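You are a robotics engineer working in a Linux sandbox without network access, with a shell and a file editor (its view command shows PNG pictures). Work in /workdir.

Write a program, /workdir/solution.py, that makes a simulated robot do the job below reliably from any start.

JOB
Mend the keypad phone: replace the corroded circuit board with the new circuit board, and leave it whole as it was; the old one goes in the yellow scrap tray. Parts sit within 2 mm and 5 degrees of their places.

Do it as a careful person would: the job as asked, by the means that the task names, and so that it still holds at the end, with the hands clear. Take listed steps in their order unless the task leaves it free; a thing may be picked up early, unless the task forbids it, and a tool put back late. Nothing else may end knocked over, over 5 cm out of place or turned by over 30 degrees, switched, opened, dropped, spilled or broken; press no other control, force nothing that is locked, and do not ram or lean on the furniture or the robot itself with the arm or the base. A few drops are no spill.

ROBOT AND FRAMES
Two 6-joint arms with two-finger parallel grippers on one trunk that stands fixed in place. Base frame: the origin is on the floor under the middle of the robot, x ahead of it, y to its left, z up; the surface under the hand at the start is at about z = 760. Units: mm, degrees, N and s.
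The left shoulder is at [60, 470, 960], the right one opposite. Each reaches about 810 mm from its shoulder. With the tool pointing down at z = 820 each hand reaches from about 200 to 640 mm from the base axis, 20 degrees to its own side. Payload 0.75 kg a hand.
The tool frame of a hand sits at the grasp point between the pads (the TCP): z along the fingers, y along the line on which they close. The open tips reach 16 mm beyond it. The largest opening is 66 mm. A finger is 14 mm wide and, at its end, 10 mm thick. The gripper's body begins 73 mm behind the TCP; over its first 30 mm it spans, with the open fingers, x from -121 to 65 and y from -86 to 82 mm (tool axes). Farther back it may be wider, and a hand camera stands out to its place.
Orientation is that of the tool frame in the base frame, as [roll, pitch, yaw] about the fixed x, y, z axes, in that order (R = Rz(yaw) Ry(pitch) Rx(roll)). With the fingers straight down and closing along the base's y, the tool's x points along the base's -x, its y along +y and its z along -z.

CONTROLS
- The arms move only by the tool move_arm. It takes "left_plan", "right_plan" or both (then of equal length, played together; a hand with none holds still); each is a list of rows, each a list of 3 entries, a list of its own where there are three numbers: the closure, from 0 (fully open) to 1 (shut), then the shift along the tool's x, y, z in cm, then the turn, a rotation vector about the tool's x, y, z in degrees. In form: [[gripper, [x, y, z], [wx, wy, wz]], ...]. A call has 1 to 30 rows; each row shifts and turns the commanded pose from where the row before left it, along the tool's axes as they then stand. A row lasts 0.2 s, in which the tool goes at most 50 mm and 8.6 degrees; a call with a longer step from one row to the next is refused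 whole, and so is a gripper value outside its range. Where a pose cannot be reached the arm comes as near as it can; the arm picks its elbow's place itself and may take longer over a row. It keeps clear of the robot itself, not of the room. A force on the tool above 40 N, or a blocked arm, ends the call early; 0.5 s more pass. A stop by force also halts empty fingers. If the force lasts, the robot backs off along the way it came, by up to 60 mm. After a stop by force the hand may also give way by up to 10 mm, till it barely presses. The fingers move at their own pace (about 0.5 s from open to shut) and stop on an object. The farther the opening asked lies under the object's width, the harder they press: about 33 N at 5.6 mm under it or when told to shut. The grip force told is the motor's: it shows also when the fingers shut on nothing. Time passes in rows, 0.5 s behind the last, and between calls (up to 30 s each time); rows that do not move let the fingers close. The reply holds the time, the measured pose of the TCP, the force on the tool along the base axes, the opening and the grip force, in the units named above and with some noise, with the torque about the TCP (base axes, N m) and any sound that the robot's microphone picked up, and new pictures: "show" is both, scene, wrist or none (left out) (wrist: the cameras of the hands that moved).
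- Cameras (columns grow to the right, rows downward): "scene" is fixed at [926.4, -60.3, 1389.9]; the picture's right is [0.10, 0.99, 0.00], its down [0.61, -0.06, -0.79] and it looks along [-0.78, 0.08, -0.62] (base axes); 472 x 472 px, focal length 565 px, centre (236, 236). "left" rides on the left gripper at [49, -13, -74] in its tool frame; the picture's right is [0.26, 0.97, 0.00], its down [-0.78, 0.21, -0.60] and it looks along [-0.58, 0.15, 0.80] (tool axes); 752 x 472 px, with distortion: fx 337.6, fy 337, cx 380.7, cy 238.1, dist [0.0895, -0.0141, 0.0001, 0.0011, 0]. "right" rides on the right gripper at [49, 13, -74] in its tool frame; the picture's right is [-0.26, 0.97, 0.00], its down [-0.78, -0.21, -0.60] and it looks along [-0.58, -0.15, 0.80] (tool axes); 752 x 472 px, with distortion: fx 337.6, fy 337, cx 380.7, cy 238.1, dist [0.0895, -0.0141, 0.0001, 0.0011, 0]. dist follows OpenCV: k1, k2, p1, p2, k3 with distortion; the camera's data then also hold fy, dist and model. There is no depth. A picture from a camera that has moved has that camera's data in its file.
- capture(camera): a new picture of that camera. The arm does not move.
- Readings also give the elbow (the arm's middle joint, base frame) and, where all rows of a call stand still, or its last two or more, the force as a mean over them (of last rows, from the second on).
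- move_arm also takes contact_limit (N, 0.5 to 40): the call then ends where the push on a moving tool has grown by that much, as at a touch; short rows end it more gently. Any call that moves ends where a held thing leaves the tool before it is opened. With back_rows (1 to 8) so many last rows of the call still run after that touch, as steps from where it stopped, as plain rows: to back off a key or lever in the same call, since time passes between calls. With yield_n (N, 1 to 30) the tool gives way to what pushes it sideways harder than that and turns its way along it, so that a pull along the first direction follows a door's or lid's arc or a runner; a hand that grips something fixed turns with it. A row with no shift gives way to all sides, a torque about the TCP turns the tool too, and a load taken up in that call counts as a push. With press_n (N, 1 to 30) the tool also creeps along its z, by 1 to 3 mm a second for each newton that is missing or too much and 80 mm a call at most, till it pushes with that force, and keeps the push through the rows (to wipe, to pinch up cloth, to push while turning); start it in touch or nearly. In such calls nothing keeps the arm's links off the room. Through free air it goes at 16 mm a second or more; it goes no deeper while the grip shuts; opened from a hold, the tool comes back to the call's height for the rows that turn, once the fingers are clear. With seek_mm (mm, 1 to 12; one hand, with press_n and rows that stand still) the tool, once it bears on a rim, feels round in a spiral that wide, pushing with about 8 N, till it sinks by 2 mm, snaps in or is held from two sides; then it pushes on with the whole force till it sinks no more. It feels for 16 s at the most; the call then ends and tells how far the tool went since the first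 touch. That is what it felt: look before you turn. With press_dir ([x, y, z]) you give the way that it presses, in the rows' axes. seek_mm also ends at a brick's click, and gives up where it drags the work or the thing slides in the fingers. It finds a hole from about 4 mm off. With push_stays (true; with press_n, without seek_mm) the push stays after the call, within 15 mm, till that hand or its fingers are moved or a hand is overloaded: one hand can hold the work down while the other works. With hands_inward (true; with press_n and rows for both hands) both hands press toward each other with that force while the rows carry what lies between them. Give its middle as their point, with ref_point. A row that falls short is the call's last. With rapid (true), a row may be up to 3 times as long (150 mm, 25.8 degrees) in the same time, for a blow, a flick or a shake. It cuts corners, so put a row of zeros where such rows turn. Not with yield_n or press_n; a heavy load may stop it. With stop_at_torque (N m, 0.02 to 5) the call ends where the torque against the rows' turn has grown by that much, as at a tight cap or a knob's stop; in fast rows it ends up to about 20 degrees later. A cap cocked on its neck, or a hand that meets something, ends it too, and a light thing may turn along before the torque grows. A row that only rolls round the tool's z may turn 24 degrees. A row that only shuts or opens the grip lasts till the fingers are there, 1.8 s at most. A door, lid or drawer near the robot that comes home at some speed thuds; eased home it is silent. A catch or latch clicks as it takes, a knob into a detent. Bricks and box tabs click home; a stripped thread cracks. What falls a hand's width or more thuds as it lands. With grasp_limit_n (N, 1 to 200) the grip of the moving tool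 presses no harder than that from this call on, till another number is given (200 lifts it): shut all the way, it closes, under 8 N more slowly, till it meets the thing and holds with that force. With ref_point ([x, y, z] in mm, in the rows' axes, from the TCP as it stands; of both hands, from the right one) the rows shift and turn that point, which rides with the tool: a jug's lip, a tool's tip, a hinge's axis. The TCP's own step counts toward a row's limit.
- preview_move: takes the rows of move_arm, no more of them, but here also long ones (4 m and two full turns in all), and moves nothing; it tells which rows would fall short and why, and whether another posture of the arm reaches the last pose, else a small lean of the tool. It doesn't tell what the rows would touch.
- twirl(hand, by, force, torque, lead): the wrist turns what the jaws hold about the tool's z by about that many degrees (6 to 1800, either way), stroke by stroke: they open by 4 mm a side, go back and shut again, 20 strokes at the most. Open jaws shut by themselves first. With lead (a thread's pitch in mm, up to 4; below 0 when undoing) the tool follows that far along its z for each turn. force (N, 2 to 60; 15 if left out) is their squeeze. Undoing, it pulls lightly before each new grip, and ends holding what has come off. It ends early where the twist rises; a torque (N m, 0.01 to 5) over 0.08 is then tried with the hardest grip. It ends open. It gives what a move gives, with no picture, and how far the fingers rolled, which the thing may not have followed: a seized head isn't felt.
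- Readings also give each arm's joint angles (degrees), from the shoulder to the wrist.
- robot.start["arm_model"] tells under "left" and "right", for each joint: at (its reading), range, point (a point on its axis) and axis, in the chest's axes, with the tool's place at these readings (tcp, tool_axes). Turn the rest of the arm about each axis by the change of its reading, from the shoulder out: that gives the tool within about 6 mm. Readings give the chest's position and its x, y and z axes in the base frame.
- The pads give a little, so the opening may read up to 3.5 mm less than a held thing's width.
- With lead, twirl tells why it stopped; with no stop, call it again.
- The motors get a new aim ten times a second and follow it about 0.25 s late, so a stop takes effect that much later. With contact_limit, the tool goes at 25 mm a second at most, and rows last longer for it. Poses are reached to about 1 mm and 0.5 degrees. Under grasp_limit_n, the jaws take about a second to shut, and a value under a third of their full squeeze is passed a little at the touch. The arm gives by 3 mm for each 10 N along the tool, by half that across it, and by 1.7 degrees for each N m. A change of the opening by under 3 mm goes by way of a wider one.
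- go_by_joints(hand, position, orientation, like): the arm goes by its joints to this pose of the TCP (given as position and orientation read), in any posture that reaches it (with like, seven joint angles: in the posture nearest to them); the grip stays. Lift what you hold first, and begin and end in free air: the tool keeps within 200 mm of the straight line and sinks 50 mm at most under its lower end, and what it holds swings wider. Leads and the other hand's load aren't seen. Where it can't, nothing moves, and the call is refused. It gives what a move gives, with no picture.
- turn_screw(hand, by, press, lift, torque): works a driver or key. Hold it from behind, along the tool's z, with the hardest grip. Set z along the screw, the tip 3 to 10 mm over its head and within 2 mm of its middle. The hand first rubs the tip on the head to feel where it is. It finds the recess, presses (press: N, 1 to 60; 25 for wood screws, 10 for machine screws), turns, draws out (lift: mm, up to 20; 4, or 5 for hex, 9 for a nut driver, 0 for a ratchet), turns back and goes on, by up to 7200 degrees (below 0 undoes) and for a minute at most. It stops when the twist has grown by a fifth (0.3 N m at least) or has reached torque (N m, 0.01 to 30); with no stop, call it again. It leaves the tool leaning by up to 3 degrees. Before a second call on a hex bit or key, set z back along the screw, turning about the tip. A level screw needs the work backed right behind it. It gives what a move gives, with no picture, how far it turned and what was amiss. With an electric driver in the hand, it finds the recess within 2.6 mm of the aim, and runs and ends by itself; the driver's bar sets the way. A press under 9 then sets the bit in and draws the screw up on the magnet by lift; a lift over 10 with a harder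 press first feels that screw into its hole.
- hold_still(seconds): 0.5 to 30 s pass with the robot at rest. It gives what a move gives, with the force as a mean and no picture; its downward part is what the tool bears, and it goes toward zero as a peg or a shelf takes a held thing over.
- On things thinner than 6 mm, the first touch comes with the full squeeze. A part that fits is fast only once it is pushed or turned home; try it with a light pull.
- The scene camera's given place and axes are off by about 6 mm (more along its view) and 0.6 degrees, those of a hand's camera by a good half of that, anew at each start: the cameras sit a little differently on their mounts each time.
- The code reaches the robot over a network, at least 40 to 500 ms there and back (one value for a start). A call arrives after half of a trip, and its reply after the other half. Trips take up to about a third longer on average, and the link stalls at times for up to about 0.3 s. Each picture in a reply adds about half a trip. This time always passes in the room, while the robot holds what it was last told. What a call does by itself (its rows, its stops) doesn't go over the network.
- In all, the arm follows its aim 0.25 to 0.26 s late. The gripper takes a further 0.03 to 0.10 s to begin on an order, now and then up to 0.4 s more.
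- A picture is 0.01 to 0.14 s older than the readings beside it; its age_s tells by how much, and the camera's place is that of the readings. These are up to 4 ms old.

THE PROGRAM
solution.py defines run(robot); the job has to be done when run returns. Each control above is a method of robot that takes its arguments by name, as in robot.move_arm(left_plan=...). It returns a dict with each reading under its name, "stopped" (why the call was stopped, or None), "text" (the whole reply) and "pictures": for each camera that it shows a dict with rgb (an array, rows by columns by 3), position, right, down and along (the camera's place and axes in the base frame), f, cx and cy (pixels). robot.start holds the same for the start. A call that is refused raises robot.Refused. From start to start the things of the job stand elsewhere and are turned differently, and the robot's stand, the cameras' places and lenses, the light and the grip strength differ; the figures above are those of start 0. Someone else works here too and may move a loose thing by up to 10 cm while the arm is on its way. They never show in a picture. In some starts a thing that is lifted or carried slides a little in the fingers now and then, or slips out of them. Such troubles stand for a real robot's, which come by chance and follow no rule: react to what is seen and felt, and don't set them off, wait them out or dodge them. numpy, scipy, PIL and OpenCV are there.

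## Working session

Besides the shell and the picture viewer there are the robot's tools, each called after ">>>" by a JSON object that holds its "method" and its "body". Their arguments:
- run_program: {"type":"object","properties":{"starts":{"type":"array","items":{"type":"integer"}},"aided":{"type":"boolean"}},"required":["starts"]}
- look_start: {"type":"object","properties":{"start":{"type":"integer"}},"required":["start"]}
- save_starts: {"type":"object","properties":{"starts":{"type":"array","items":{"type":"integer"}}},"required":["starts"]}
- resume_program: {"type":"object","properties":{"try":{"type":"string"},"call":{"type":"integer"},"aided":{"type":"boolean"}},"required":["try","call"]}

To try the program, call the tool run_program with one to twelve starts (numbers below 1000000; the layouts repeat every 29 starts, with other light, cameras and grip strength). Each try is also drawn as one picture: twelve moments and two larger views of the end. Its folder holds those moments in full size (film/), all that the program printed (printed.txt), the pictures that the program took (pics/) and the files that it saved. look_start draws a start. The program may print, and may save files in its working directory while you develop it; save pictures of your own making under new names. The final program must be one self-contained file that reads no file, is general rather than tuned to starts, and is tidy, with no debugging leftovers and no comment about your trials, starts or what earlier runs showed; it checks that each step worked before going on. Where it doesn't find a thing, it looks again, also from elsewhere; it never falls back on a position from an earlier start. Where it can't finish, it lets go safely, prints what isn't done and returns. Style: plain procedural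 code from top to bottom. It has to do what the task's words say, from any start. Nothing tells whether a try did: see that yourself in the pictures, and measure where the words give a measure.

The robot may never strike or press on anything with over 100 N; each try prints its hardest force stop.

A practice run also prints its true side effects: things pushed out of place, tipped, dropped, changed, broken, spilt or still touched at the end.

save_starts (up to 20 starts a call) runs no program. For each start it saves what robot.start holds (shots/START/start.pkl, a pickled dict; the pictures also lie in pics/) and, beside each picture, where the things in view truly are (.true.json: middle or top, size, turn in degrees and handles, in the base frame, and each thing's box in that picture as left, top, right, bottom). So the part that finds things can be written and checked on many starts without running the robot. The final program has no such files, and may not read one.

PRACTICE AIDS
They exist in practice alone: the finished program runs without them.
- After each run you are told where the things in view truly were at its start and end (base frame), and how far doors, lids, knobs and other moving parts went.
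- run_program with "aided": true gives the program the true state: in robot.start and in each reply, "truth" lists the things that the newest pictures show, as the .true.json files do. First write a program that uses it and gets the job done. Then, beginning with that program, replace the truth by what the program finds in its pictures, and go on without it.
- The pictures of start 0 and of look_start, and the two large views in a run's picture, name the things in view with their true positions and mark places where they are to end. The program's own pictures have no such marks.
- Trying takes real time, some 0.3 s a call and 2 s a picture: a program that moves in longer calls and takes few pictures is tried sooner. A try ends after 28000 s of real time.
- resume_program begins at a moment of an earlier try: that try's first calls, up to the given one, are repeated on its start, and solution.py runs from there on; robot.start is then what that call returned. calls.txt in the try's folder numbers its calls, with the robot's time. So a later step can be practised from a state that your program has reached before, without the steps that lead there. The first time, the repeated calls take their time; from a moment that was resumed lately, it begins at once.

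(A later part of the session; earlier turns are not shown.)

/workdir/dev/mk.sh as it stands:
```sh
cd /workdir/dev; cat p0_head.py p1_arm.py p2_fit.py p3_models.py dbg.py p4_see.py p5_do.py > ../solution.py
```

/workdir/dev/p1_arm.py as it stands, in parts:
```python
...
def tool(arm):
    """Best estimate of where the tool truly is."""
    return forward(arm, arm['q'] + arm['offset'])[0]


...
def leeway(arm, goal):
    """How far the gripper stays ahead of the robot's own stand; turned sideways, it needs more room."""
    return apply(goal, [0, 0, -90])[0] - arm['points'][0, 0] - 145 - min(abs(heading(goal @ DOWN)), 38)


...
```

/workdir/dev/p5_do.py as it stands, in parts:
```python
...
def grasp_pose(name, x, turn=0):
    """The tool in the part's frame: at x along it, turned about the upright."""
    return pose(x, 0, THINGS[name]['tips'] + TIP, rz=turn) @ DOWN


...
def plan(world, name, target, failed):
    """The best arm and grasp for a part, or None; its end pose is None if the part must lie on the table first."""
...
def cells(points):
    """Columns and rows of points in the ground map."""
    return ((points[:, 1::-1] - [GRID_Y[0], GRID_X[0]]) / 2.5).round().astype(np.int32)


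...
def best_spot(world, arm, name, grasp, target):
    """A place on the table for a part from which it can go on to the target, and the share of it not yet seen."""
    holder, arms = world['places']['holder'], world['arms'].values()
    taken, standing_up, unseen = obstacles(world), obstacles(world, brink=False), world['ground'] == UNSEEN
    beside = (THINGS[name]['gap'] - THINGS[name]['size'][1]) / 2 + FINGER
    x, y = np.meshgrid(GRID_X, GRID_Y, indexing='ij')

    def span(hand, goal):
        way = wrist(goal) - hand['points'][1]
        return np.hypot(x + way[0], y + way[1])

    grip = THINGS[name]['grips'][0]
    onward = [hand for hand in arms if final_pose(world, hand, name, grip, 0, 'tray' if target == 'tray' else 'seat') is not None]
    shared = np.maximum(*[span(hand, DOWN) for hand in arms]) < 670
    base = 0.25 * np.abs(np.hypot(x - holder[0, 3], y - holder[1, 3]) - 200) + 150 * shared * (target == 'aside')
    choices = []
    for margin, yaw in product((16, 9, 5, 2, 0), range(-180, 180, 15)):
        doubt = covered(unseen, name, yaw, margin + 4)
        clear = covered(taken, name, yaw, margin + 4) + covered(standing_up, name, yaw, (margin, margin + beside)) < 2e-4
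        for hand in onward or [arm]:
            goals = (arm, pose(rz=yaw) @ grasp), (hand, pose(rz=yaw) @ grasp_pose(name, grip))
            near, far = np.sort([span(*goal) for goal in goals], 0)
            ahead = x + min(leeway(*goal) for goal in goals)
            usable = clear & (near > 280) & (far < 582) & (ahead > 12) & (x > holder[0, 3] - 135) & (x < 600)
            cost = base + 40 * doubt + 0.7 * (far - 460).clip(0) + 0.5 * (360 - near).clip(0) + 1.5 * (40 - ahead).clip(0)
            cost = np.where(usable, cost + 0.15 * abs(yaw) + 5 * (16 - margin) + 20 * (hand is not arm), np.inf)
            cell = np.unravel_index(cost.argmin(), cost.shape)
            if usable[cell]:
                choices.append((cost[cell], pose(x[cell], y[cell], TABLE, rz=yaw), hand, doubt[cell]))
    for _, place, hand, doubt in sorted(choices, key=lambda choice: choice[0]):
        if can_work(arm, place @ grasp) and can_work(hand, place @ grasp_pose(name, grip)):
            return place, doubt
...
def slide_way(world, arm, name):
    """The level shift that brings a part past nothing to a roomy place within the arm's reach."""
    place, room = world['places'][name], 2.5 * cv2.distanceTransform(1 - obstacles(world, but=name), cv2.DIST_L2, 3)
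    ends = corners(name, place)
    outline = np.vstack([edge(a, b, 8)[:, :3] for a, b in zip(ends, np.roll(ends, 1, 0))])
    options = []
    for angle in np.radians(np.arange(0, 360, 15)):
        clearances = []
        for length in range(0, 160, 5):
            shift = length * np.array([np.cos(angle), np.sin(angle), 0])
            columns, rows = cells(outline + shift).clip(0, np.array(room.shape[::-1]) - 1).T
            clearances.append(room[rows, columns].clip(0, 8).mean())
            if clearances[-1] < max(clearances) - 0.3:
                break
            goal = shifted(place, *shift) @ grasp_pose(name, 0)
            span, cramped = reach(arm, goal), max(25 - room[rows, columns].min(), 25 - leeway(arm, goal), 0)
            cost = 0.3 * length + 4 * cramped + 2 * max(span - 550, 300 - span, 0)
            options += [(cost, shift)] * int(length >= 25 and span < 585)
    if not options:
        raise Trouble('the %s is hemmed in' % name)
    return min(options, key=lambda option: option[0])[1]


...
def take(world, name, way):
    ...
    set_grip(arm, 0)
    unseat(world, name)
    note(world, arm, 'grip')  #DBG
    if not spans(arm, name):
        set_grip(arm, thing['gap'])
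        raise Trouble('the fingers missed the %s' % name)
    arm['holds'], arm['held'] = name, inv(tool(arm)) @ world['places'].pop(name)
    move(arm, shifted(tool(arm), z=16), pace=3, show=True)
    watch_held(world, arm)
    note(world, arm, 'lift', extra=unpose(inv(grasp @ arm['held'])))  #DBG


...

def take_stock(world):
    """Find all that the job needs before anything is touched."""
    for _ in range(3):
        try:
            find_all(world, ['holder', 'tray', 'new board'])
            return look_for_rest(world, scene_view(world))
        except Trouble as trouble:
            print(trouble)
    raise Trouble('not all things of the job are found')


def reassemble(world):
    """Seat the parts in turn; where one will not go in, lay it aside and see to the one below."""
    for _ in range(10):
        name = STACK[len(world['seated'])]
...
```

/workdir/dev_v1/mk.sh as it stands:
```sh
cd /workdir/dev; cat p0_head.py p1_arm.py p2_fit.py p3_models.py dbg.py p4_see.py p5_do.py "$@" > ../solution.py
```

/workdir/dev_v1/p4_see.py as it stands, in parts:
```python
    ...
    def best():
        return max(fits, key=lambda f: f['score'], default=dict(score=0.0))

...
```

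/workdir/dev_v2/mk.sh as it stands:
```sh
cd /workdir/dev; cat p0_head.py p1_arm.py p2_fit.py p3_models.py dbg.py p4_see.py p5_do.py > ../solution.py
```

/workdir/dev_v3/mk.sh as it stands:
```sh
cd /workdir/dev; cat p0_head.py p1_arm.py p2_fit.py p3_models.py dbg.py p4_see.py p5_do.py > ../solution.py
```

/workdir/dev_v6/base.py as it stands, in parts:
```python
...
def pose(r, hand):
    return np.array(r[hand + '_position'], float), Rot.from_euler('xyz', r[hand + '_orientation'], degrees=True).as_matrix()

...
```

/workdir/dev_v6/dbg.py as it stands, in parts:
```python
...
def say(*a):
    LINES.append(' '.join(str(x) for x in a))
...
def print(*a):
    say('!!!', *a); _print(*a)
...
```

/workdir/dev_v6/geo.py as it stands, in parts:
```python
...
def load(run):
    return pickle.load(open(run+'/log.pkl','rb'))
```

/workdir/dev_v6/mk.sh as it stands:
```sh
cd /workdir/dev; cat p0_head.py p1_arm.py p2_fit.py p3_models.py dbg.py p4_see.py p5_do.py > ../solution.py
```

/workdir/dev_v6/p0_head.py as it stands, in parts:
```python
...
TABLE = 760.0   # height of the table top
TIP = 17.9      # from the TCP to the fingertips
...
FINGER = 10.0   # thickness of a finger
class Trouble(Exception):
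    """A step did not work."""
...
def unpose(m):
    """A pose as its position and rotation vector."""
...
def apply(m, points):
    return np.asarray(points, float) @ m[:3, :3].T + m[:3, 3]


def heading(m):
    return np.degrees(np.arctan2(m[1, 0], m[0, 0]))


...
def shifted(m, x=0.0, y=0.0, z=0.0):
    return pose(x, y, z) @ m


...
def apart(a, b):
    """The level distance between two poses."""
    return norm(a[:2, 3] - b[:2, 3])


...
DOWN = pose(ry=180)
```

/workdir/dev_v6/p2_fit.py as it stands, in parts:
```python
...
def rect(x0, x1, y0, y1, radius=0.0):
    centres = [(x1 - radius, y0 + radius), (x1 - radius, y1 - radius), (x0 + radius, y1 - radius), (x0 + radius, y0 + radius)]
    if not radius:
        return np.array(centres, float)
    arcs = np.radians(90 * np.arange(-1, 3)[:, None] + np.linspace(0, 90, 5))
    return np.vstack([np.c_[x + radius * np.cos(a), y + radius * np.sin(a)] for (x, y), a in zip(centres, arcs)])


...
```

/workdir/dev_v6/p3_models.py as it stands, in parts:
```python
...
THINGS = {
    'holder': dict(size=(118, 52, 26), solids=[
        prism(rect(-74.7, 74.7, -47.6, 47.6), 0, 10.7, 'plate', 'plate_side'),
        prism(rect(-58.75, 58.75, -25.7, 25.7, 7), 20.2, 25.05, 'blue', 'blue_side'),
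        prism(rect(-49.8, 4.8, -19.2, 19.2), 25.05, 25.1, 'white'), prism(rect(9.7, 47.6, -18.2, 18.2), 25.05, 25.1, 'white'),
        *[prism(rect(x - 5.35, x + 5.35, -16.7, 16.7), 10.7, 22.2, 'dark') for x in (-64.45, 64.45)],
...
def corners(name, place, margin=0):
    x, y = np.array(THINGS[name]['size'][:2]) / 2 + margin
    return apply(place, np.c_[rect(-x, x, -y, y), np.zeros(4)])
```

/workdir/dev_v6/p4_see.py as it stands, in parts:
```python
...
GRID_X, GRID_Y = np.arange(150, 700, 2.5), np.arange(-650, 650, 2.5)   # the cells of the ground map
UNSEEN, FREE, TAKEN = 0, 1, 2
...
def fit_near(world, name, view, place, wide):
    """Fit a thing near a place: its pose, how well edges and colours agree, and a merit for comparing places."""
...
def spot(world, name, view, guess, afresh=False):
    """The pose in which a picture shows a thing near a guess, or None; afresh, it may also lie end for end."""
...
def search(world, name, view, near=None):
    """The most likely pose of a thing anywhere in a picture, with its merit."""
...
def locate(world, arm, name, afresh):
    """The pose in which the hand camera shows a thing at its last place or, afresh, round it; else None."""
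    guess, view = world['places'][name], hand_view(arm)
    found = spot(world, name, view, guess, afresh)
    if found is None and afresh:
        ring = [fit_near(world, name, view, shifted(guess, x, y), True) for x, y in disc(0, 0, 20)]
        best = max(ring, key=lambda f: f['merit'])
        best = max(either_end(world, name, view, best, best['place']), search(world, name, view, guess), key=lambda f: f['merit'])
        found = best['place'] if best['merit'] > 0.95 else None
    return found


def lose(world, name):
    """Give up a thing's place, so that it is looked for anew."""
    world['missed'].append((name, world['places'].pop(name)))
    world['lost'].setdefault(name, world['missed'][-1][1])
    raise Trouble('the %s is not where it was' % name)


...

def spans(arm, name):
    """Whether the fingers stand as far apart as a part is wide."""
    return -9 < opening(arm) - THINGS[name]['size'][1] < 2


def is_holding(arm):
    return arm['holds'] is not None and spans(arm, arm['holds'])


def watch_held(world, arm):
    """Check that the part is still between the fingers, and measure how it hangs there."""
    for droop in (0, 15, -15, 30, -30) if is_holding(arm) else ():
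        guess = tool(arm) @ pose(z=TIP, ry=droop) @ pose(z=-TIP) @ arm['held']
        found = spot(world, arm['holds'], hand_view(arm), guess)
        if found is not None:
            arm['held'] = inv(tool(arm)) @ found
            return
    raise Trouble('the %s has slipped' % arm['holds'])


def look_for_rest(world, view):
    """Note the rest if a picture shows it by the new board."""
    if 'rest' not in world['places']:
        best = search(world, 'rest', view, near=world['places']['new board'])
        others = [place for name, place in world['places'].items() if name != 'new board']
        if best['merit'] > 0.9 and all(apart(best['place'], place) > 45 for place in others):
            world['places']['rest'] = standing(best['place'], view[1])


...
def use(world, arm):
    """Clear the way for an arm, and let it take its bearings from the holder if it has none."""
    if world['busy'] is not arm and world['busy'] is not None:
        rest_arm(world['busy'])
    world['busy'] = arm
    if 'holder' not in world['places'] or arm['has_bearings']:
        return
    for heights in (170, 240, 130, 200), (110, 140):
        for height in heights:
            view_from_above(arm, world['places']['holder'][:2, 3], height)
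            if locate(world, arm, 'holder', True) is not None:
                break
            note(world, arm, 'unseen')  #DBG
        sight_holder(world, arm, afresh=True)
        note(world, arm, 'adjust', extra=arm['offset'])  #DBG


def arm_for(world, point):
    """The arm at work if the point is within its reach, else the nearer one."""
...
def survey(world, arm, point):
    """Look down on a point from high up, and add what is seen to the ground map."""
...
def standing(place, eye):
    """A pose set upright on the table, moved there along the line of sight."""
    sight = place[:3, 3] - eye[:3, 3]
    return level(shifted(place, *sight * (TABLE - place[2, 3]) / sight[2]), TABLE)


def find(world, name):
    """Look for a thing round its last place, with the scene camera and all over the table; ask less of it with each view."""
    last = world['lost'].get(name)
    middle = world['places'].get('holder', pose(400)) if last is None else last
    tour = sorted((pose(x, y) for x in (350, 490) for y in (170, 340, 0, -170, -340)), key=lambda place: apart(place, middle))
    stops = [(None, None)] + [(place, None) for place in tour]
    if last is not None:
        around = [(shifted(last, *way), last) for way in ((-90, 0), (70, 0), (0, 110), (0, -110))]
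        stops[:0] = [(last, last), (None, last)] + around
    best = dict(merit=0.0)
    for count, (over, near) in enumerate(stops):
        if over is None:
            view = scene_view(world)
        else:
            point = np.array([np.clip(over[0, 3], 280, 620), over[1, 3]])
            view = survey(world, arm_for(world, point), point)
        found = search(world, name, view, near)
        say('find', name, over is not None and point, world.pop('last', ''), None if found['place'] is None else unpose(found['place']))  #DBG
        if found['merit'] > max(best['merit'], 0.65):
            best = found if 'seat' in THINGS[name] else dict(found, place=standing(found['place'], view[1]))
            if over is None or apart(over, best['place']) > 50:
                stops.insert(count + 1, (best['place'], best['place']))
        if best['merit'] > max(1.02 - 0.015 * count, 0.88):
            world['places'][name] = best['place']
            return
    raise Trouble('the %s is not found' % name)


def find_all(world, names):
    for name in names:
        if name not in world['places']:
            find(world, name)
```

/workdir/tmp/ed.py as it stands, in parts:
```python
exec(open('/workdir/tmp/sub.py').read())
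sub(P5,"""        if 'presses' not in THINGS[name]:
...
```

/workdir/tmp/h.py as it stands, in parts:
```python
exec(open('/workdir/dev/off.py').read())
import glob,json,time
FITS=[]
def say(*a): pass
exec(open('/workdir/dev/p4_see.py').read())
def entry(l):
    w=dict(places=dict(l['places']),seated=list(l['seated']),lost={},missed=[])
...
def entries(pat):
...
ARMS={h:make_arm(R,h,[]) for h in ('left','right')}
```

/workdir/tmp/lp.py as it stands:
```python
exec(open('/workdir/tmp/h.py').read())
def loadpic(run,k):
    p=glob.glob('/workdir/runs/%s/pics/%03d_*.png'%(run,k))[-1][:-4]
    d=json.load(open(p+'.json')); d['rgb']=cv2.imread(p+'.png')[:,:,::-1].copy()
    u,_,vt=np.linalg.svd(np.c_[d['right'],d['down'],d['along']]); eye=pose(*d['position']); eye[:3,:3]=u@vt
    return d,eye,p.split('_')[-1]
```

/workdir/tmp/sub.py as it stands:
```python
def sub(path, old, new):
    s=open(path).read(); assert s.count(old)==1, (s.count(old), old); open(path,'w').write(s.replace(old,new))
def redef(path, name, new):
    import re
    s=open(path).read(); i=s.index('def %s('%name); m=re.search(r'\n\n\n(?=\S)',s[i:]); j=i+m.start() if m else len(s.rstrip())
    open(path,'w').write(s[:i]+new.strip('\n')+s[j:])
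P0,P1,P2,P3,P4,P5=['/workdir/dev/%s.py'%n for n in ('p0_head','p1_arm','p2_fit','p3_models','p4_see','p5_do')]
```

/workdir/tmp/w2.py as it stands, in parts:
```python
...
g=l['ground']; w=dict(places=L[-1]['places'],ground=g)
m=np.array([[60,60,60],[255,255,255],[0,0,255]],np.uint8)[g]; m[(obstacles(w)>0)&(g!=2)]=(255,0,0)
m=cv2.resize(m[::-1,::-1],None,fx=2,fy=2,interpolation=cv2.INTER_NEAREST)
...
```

View /workdir/tmp/a.png

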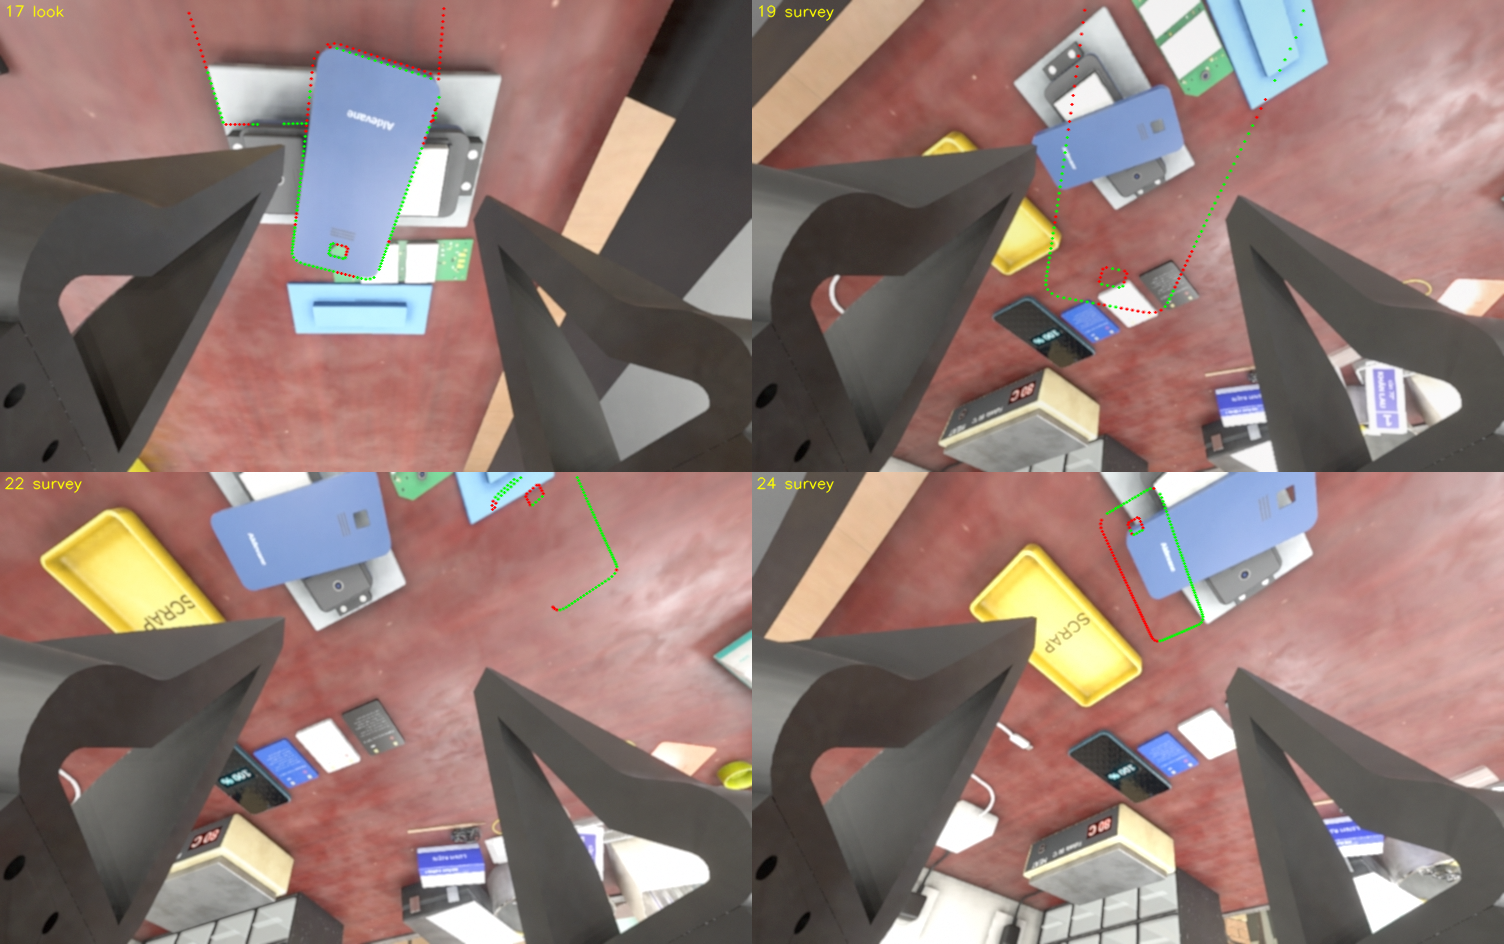

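```bash
cd /workdir; python - <<'EOF'
exec(open('/workdir/tmp/sub.py').read())
redef(P5,'covered','''
def covered(grid, outline):
    """For each cell, the share of an outline laid round it that lies on marked cells."""
    kernel = cv2.fillConvexPoly(np.zeros((81, 81), np.float32), (outline[:, 1::-1] / 2.5 + 40).round().astype(np.int32), 1)
    return cv2.filter2D(grid.astype(np.float32), -1, kernel / kernel.sum())
''')
sub(P5,'''    beside = (THINGS[name]['gap'] - THINGS[name]['size'][1]) / 2 + FINGER
''','')
sub(P5,'''        doubt = covered(unseen, name, yaw, margin + 4)
        clear = covered(taken, name, yaw, margin + 4) + covered(standing_up, name, yaw, (margin, margin + beside)) < 2e-4
''','''        outline, wide = corners(name, pose(rz=yaw), margin + 4), THINGS[name]['gap'] / 2 + FINGER + margin
        jaws = rect(min(grasp[0, 3], grip) - 14 - margin, max(grasp[0, 3], grip) + 14 + margin, -wide, wide)
        doubt = covered(unseen, outline)
        clear = covered(taken, outline) + covered(standing_up, jaws @ pose(rz=yaw)[:2, :2].T) < 2e-4
''')
sub(P5,'(ahead > 12)','(ahead > 6)')
redef(P5,'take_stock','''
def take_stock(world):
    """Find all that the job needs before anything is touched."""
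    for _ in range(3):
        try:
            find_all(world, ['holder', 'tray', 'new board'])
            point = world['places']['new board'][:2, 3]
            view = survey(world, arm_for(world, point), point)
            glance(world, world['busy'], 'new board')
            return look_for_rest(world, view)
        except Trouble as trouble:
            print(trouble)
    raise Trouble('not all things of the job are found')
''')
sub(P4,'''def spans(arm, name):''','''def glance(world, arm, name):
    """Note where a thing is if the hand camera's picture, taken from afar, shows it round its last place."""
    found = locate(world, arm, name, True) if name in world['places'] else None
    if found is not None:
        world['places'][name] = found if 'seat' in THINGS[name] else standing(found, hand_view(arm)[1])
    note(world, arm, 'glance', extra='%s %s' % (name, found is not None and unpose(world['places'][name])))  #DBG


def spans(arm, name):''')
sub(P4,'''        note(world, arm, 'adjust', extra=arm['offset'])  #DBG
''','''        note(world, arm, 'adjust', extra=arm['offset'])  #DBG
    if arm['hand'] == 'left':
        glance(world, arm, 'tray')
''')
sub(P4,"all(apart(best['place'], place) > 45 for place in others)","all(apart(best['place'], place) > 60 for place in others)")
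redef(P4,'watch_held','''
def watch_held(world, arm):
    """Check that the part is still between the fingers, and measure how it hangs there; a faint outline must be in place."""
    name, view, last = arm['holds'], hand_view(arm), tool(arm) @ arm['held']
    if is_holding(arm):
        for droop in (0, 15, -15, 30, -30):
            found = spot(world, name, view, tool(arm) @ pose(z=TIP, ry=droop) @ pose(z=-TIP) @ arm['held'])
            if found is not None:
                arm['held'] = inv(tool(arm)) @ found
                return
        faint = fit_near(world, name, view, last, False)
        if faint['score'] > 0.35 and norm(unpose(inv(last) @ faint['place'])) < 2.5:
            say('faint', faint['score'])  #DBG
            return
    raise Trouble('the %s has slipped' % name)
''')
sub(P4,'''    if found is None and afresh:
        lose(world, 'holder')
''','''    if found is None and afresh and not world['lost'].keys() - {'holder'}:
        lose(world, 'holder')
''')
sub(P4,'''            point = np.array([np.clip(over[0, 3], 280, 620), over[1, 3]])
            view = survey(world, arm_for(world, point), point)
''','''            point = np.array([np.clip(over[0, 3], 280, 620), over[1, 3]])
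            try:
                view = survey(world, arm_for(world, point), point)
            except Trouble as trouble:
                if name != 'holder' and 'holder' not in world['places']:
                    raise
                print(trouble)
                continue
''')
EOF
sh dev/mk.sh; cat > tmp/w3.py <<'EOF'
exec(open('/workdir/tmp/lp.py').read())
def note(*a,**k): pass
L=pickle.load(open('/workdir/runs/043_start105/log.pkl','rb'))
l=[l for l in L if 'ground' in l][-1]
for dy in (0,10,20,-10):
  w=dict(places=dict(L[-1]['places']),ground=l['ground'].copy(),arms=ARMS,seated=['old board'])
  w['places']['tray']=shifted(w['places']['tray'],0,dy)
  try:
    p,d=best_spot(w,ARMS['left'],'old board',grasp_pose('old board',-12),'tray'); print(dy,unpose(p),d)
  except Trouble as e: print(dy,e)
# cover on the phone without the false rest
L=pickle.load(open('/workdir/runs/043_start89/log.pkl','rb'))
for k in (17,18,19,20,22,24):
    w,v=entry(L[k]); w['places'].pop('rest',None); w['places'].pop('cover',None)
    a=search(w,'cover',v,pose(360,69)); 
    w['places']['rest']=pose(379,212,760,rz=-8)
    b=search(w,'cover',v,pose(360,69)); print(k,'%.2f %.2f/%.2f'%(a['merit'],a['score'],a['alike']),unpose(a['place']).round(),'%.2f %.2f/%.2f'%(b['merit'],b['score'],b['alike']),unpose(b['place']).round())
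for k in (1,2,3):
    w,v=entry(L[k]); w['places'].pop('rest',None)
    arm=dict(ARMS['left']); 
    import types
    hv=hand_view; hand_view=lambda a: v
    t=time.time(); f=locate(w,arm,'tray',True); print(k,'tray',f is not None and unpose(standing(f,v[1])),w.get('last'),time.time()-t)
    if 'new board' not in w['places']: w['places']['new board']=pose(329.7,155.5,760,rz=-6)
    look_for_rest(w,v); print('rest' in w['places'] and unpose(w['places']['rest']),w['last'][-20:])
    hand_view=hv
EOF
python tmp/w3.py
```

```text
0 [265.  -27.5 760.    0.    0.    0. ] 1.0
10 [265. -25. 760.   0.   0.   0.] 1.0
20 there is no room on the table for the old board
-10 [262.5 -32.5 760.    0.    0.    0. ] 1.0
17 0.84 0.64/0.75 [384. 207. 758.  -2. -15. 171.] 0.86 0.65/0.77 [365.  66. 799.   5.   4.  69.]
18 0.82 0.60/0.78 [381. 213. 756.  -2.  -5. 171.] 0.79 0.61/0.67 [362.  69. 800.   4.   5.  70.]
19 1.11 0.86/0.86 [356.  65. 799.   2.   1.  69.] 1.11 0.86/0.86 [356.  65. 799.   2.   1.  69.]
20 1.08 0.83/0.83 [362.  64. 799.   1.  -0.  69.] 1.08 0.83/0.83 [362.  64. 799.   1.  -0.  69.]
22 1.09 0.83/0.87 [357.  71. 800.   2.   1.  69.] 1.09 0.83/0.87 [357.  71. 800.   2.   1.  69.]
24 1.10 0.85/0.86 [367.  63. 800.   1.   1.  69.] 1.10 0.85/0.86 [367.  63. 800.   1.   1.  69.]
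1 tray [337.39 -90.23 760.     0.     0.   171.99]  tra 0.88/0.80 0.18094253540039062
False  res m0.27 0.10/0.56
2 tray [339.87 -90.63 760.     0.     0.   -10.33]  tra 0.83/0.74 0.1795499324798584
False  res m0.20 0.08/0.46
3 tray [328.28 -95.87 760.     0.     0.    -9.35]  tra 0.89/0.75 0.20417118072509766
[369.3  206.39 760.     0.     0.    -7.76]  res m1.20 0.94/0.90
```

```bash
cd /workdir; python - <<'EOF'
exec(open('/workdir/tmp/sub.py').read())
sub(P4,'''    if arm['hand'] == 'left':
        glance(world, arm, 'tray')
''','''    glance(world, arm, 'tray')
''')
EOF
sh dev/mk.sh; ls shots/2 shots/2/pics; head -c 700 shots/2/pics/*scene.true.json
```

```text
shots/2:
pics
start.pkl

shots/2/pics:
000_left.json
000_left.png
000_left.true.json
000_right.json
000_right.png
000_right.true.json
000_scene.json
000_scene.png
000_scene.true.json
{"time_s": 0.0, "things": [{"name": "new circuit board", "centre": [318.0, 139.0, 763.0], "size": [42.0, 108.0, 5.0], "yaw": -88.0, "tilt": 0, "foot_top_z": [760.0, 765.0], "box": [136, 293, 193, 334]}, {"name": "inner frame", "centre": [350.0, 50.0, 792.0], "size": [52.0, 118.0, 11.0], "yaw": -90.0, "tilt": 0, "foot_top_z": [786.0, 797.0], "box": [154, 249, 213, 290]}, {"name": "blue back cover", "centre": [350.0, 50.0, 798.0], "size": [53.0, 119.0, 9.0], "yaw": -90.0, "tilt": 0, "foot_top_z": [793.0, 802.0], "box": [153, 241, 213, 288]}, {"name": "yellow scrap tray", "top": [350.0, -115.0, 764.0], "size": [76.0, 140.0], "yaw": -90.0}, {"name": "yellow scrap tray", "centre": [350.0, -115.0,
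```

```bash
cd /workdir; cat > tmp/w4.py <<'EOF'
exec(open('/workdir/tmp/lp.py').read())
import copy
def truth(s):
    d={}
    for f in glob.glob('/workdir/shots/%d/pics/*.true.json'%s):
        for e in json.load(open(f))['things']:
            if 'centre' in e and 'size' in e: d[e['name'],tuple(e['centre'])]=e
    return list(d.values())
rng=np.random.default_rng(int(sys.argv[1]))
for s in range(29):
    T=truth(s); N={'new circuit board':'new board','keypad phone holder':'holder','yellow scrap tray':'tray','board rest':'rest'}
    pl={N[e['name']]:pose(*e['centre'][:2],TABLE,rz=e.get('yaw',-90)+90) for e in T if e['name'] in N}
    if 'new board' not in pl or 'holder' not in pl or 'tray' not in pl: print(s,'?',list(pl)); continue
    out=[]
    for trial in range(3):
        arms=copy.deepcopy({h:{k:v for k,v in a.items() if k!='robot'} for h,a in ARMS.items()})
        for a in arms.values():
            sh=np.r_[rng.normal(0,12,2),0]*(trial>0); a['points']=a['points']+sh; a['tool']=shifted(a['tool'],*sh)
        g=np.full((len(GRID_X),len(GRID_Y)),FREE); g[GRID_X<pl['holder'][0,3]-160]=TAKEN
        for e in T:
            if e['name'] not in N and 'cover' not in e['name'] and 'frame' not in e['name']:
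                cv2.fillConvexPoly(tmp:=np.zeros(g.shape,np.uint8),cells(apply(pose(*e['centre'],rz=e.get('yaw',0)),np.c_[rect(-e['size'][0]/2,e['size'][0]/2,-e['size'][1]/2,e['size'][1]/2),np.zeros(4)])),1); g[tmp>0]=TAKEN
        w=dict(places=dict(pl),ground=g,arms=arms,seated=['old board'],busy=arms['left'])
        for name,target in (('old board','tray'),('new board','seat')):
            way=plan(w,name,target,[])
            if way is None: out.append('NONE')
            elif way['end'] is not None: out.append('-')
            else:
                try: 
                    p,d=best_spot(dict(w,ground=g.copy()),way['arm'],name,way['grasp'],target); out.append('%s%d,%d,%d'%(name[0],p[0,3],p[1,3],heading(p)))
                except Trouble: out.append('NOROOM')
            w['seated']=[]
    print(s,pl['holder'][:2,3].round(),' '.join(out))
EOF
time python tmp/w4.py 0
```

```text
0 [350. -50.] - n265,50,0 - n280,50,0 - -
1 [350.  50.] o262,-35,0 n392,290,0 - n387,290,0 o257,-35,0 n365,277,14
2 [350.  50.] o262,-35,0 - o257,-35,0 - - -
3 [350.  50.] o262,-35,0 n397,302,0 - n372,302,0 - n402,302,0
4 [350.  50.] o262,-35,0 n350,250,45 o257,-35,0 n345,250,29 o262,-35,0 n350,252,29
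5 [450. -50.] - n325,5,90 - n325,15,90 - n325,5,90
6 [450. -50.] - n330,50,90 - n330,50,90 - n330,50,90
7 [350.  50.] o262,-35,0 - - - - -
8 [350.  50.] o262,-35,0 n412,275,0 o262,-35,0 n412,275,0 - n412,275,0
9 [450. -50.] - n330,50,90 - n330,50,90 - n330,50,90
10 [350.  50.] o262,-35,0 n395,297,0 o257,-35,0 n400,297,0 o257,-35,0 n395,297,0
11 [450.  50.] o330,-17,90 - o330,-17,90 - o330,-17,90 -
12 [350.  50.] o262,-35,0 n427,280,-14 o260,-35,0 n427,280,-14 o262,-35,0 n427,280,-14
13 [350.   0.] - - - - - -
14 [450. -50.] - n330,17,-90 - n330,17,-90 - n325,20,90
15 [400.  50.] o282,-17,90 - o280,-17,90 - o282,-17,90 -
16 [450.  50.] o330,-17,90 n352,225,-75 o330,-17,90 n352,225,-75 o330,-17,90 n352,225,-75
17 [450. -50.] - n330,50,90 - n330,50,90 - n330,50,90
18 [350.  50.] o262,-35,0 - - - - -
19 [450.  50.] o330,-17,90 n455,272,0 o330,-17,90 n465,270,0 o330,-17,90 n447,275,0
20 [450. -50.] - n330,50,90 - n330,50,90 - n330,50,90
21 [450. -50.] - n330,50,90 - n330,50,90 - n330,50,90
22 [450. -50.] - n330,50,90 - n330,50,90 - n330,50,90
23 [450. -50.] - n330,50,90 - n330,50,90 - n325,7,90
24 [350.  50.] o262,-35,0 - - - - -
25 [400.  50.] o282,-17,90 n475,300,0 o282,-17,90 n475,297,0 o282,-17,90 n472,302,0
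26 [350.   0.] - n357,252,29 - n352,252,14 - n365,252,29
27 [350.   0.] - - - - - -
28 [350. -50.] - NOROOM - NOROOM - n410,185,0
real	5m57.837s
user	5m45.146s
sys	0m12.794s
```

```bash
cd /workdir; python - <<'EOF'
import json,glob
for s in (0,28,5,6):
    d={}
    for f in glob.glob('/workdir/shots/%d/pics/*.true.json'%s):
        for e in json.load(open(f))['things']:
            if 'centre' in e and e['name'] in('new circuit board','board rest','keypad phone holder'): d[e['name']]=(e['centre'],e.get('yaw'))
    print(s,d)
EOF
grep -h -A1 -E "^base|mount" runs/03[7-9]_*/trace.txt runs/041_*/trace.txt | grep ^base | sed -E 's/holder.*//' | awk '{printf "%s ", $0} END {print ""}' | sed -E 's/base //g; s/ 0\. *\]/]/g'; ls runs | grep -E "start(28|57|86)$"
```

```text
0 {'new circuit board': ([463.0, 187.0, 765.0], 151.0), 'board rest': ([431.0, 101.0, 765.0], -63.0), 'keypad phone holder': ([350.0, -50.0, 774.0], -90.0)}
28 {'new circuit board': ([333.0, 112.0, 772.0], -141.0), 'board rest': ([291.0, 95.0, 765.0], -59.0), 'keypad phone holder': ([350.0, -50.0, 774.0], -90.0)}
5 {'new circuit board': ([472.0, 174.0, 768.0], 139.0), 'board rest': ([425.0, 102.0, 765.0], -73.0), 'keypad phone holder': ([450.0, -50.0, 774.0], -90.0)}
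6 {'new circuit board': ([532.0, 204.0, 763.0], -91.0), 'board rest': ([450.0, 95.0, 765.0], -90.0), 'keypad phone holder': ([450.0, -50.0, 774.0], -90.0)}
left [-0.2  1.8 ]  right [-20.3   8.5  -0. ]  right [ 5.1 13.  -0. ]  left [ 1.7 -3.2 -0. ]  left [ -4.1 -12.4  -0. ]  right [ 1.4 -9.2 -0. ]  left [-16.7 -10.6  -0. ]  right [ 6.8  4.6 -0. ]  right [-23.6  19.4  -0. ]  left [-24.2   5.   ]  left [6.6 4.9]  right [ 21.7 -10.5  ]  left [-6.8 -6.3 -0. ]  right [  3.3 -13.4  -0. ]  left [13.5 27.7 ]  right [ 3.1 29.7 -0. ]  left [-5.8 -7.5 -0. ]  right [ -7.1 -10.3  -0. ]  left [ 0.7 -1.7 ]  right [3.6 1.7]  left [9.4 9.5]  right [-3.8  7.9 ]  left [-2.2 -8.5 -0. ]  right [  4.7 -16.6  ]  
023_start28
028_start28
032_start28
033_start28
034_start28
035_start28
037_start57
040_start86
```

```bash
cd /workdir; python - <<'EOF'
exec(open('/workdir/tmp/sub.py').read())
sub(P5,'''    taken, standing_up, unseen = obstacles(world), obstacles(world, brink=False), world['ground'] == UNSEEN
''','''    taken, standing_up, unseen = obstacles(world, name), obstacles(world, name, brink=False), world['ground'] == UNSEEN
''')
redef(P5,'obstacles','''
def obstacles(world, but, brink=True):
    """The cells of the ground map that are not bare, but for one part; what is off the table's brink may be left out."""
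    taken = ((world['ground'] == TAKEN) & (brink | np.logical_or.accumulate(world['ground'] == FREE))).astype(np.uint8)
    if but in world['places']:
        cv2.fillConvexPoly(taken, cells(corners(but, world['places'][but], 8)), 0)
    for other, place in world['places'].items():
        if other != but:
            cv2.fillConvexPoly(taken, cells(corners(other, place, (16, 22) if other == 'holder' else 0)), 1)
    return taken
''')
sub(P5,"obstacles(world, but=name)","obstacles(world, name)")
sub(P1,"min(abs(heading(goal @ DOWN)), 38)","min(abs(heading(goal @ DOWN)), 34)")
EOF
sh dev/mk.sh; sed -e 's/for s in range(29)/for s in (28,0)/; s/range(3)/range(10)/; s/(.old board.,.tray.),//; s/(.new board.,.seat.)):/(("new board","seat")),):/; s/seated=\[.old board.\]/seated=[]/' -e "s/out.append('%s%d,%d,%d'%(name\[0\],p\[0,3\],p\[1,3\],heading(p)))/out.append('%d,%d,%d'%(p[0,3],p[1,3],heading(p)))/" -e "s/            w\['seated'\]=\[\]/            out[-1]+=' %s\\\\n'%[(a['points'][0,:2]-ARMS[h]['points'][0,:2]).round().tolist() for h,a in arms.items()]/" tmp/w4.py > tmp/w5.py; time python tmp/w5.py 1
```

```text
28 [350. -50.] 362,35,0 [[0.0, 0.0], [0.0, 0.0]]
 362,35,0 [[11.0, 5.0], [-6.0, 7.0]]
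 362,35,0 [[4.0, 4.0], [0.0, 7.0]]
 362,35,0 [[-9.0, -2.0], [-6.0, 7.0]]
 392,180,-14 [[0.0, -4.0], [-9.0, -3.0]]
 392,180,-14 [[0.0, -3.0], [16.0, 12.0]]
 382,195,0 [[-33.0, -23.0], [-2.0, -5.0]]
 362,35,0 [[3.0, 3.0], [25.0, -13.0]]
 377,40,0 [[-5.0, 25.0], [8.0, 8.0]]
 395,177,-14 [[-6.0, -20.0], [2.0, 1.0]]

0 [350. -50.] 265,50,0 [[0.0, 0.0], [0.0, 0.0]]
 265,50,0 [[-1.0, 1.0], [0.0, -6.0]]
 267,50,0 [[7.0, 11.0], [4.0, -10.0]]
 - [[9.0, -6.0], [11.0, -13.0]]
 - [[11.0, -0.0], [-15.0, -4.0]]
 265,50,0 [[1.0, 3.0], [-12.0, -13.0]]
 - [[2.0, -6.0], [3.0, 9.0]]
 280,50,0 [[-20.0, 3.0], [15.0, -4.0]]
 267,50,0 [[-10.0, 9.0], [3.0, 11.0]]
 - [[-4.0, -18.0], [-1.0, -5.0]]

real	1m7.857s
user	1m5.584s
sys	0m2.450s
```

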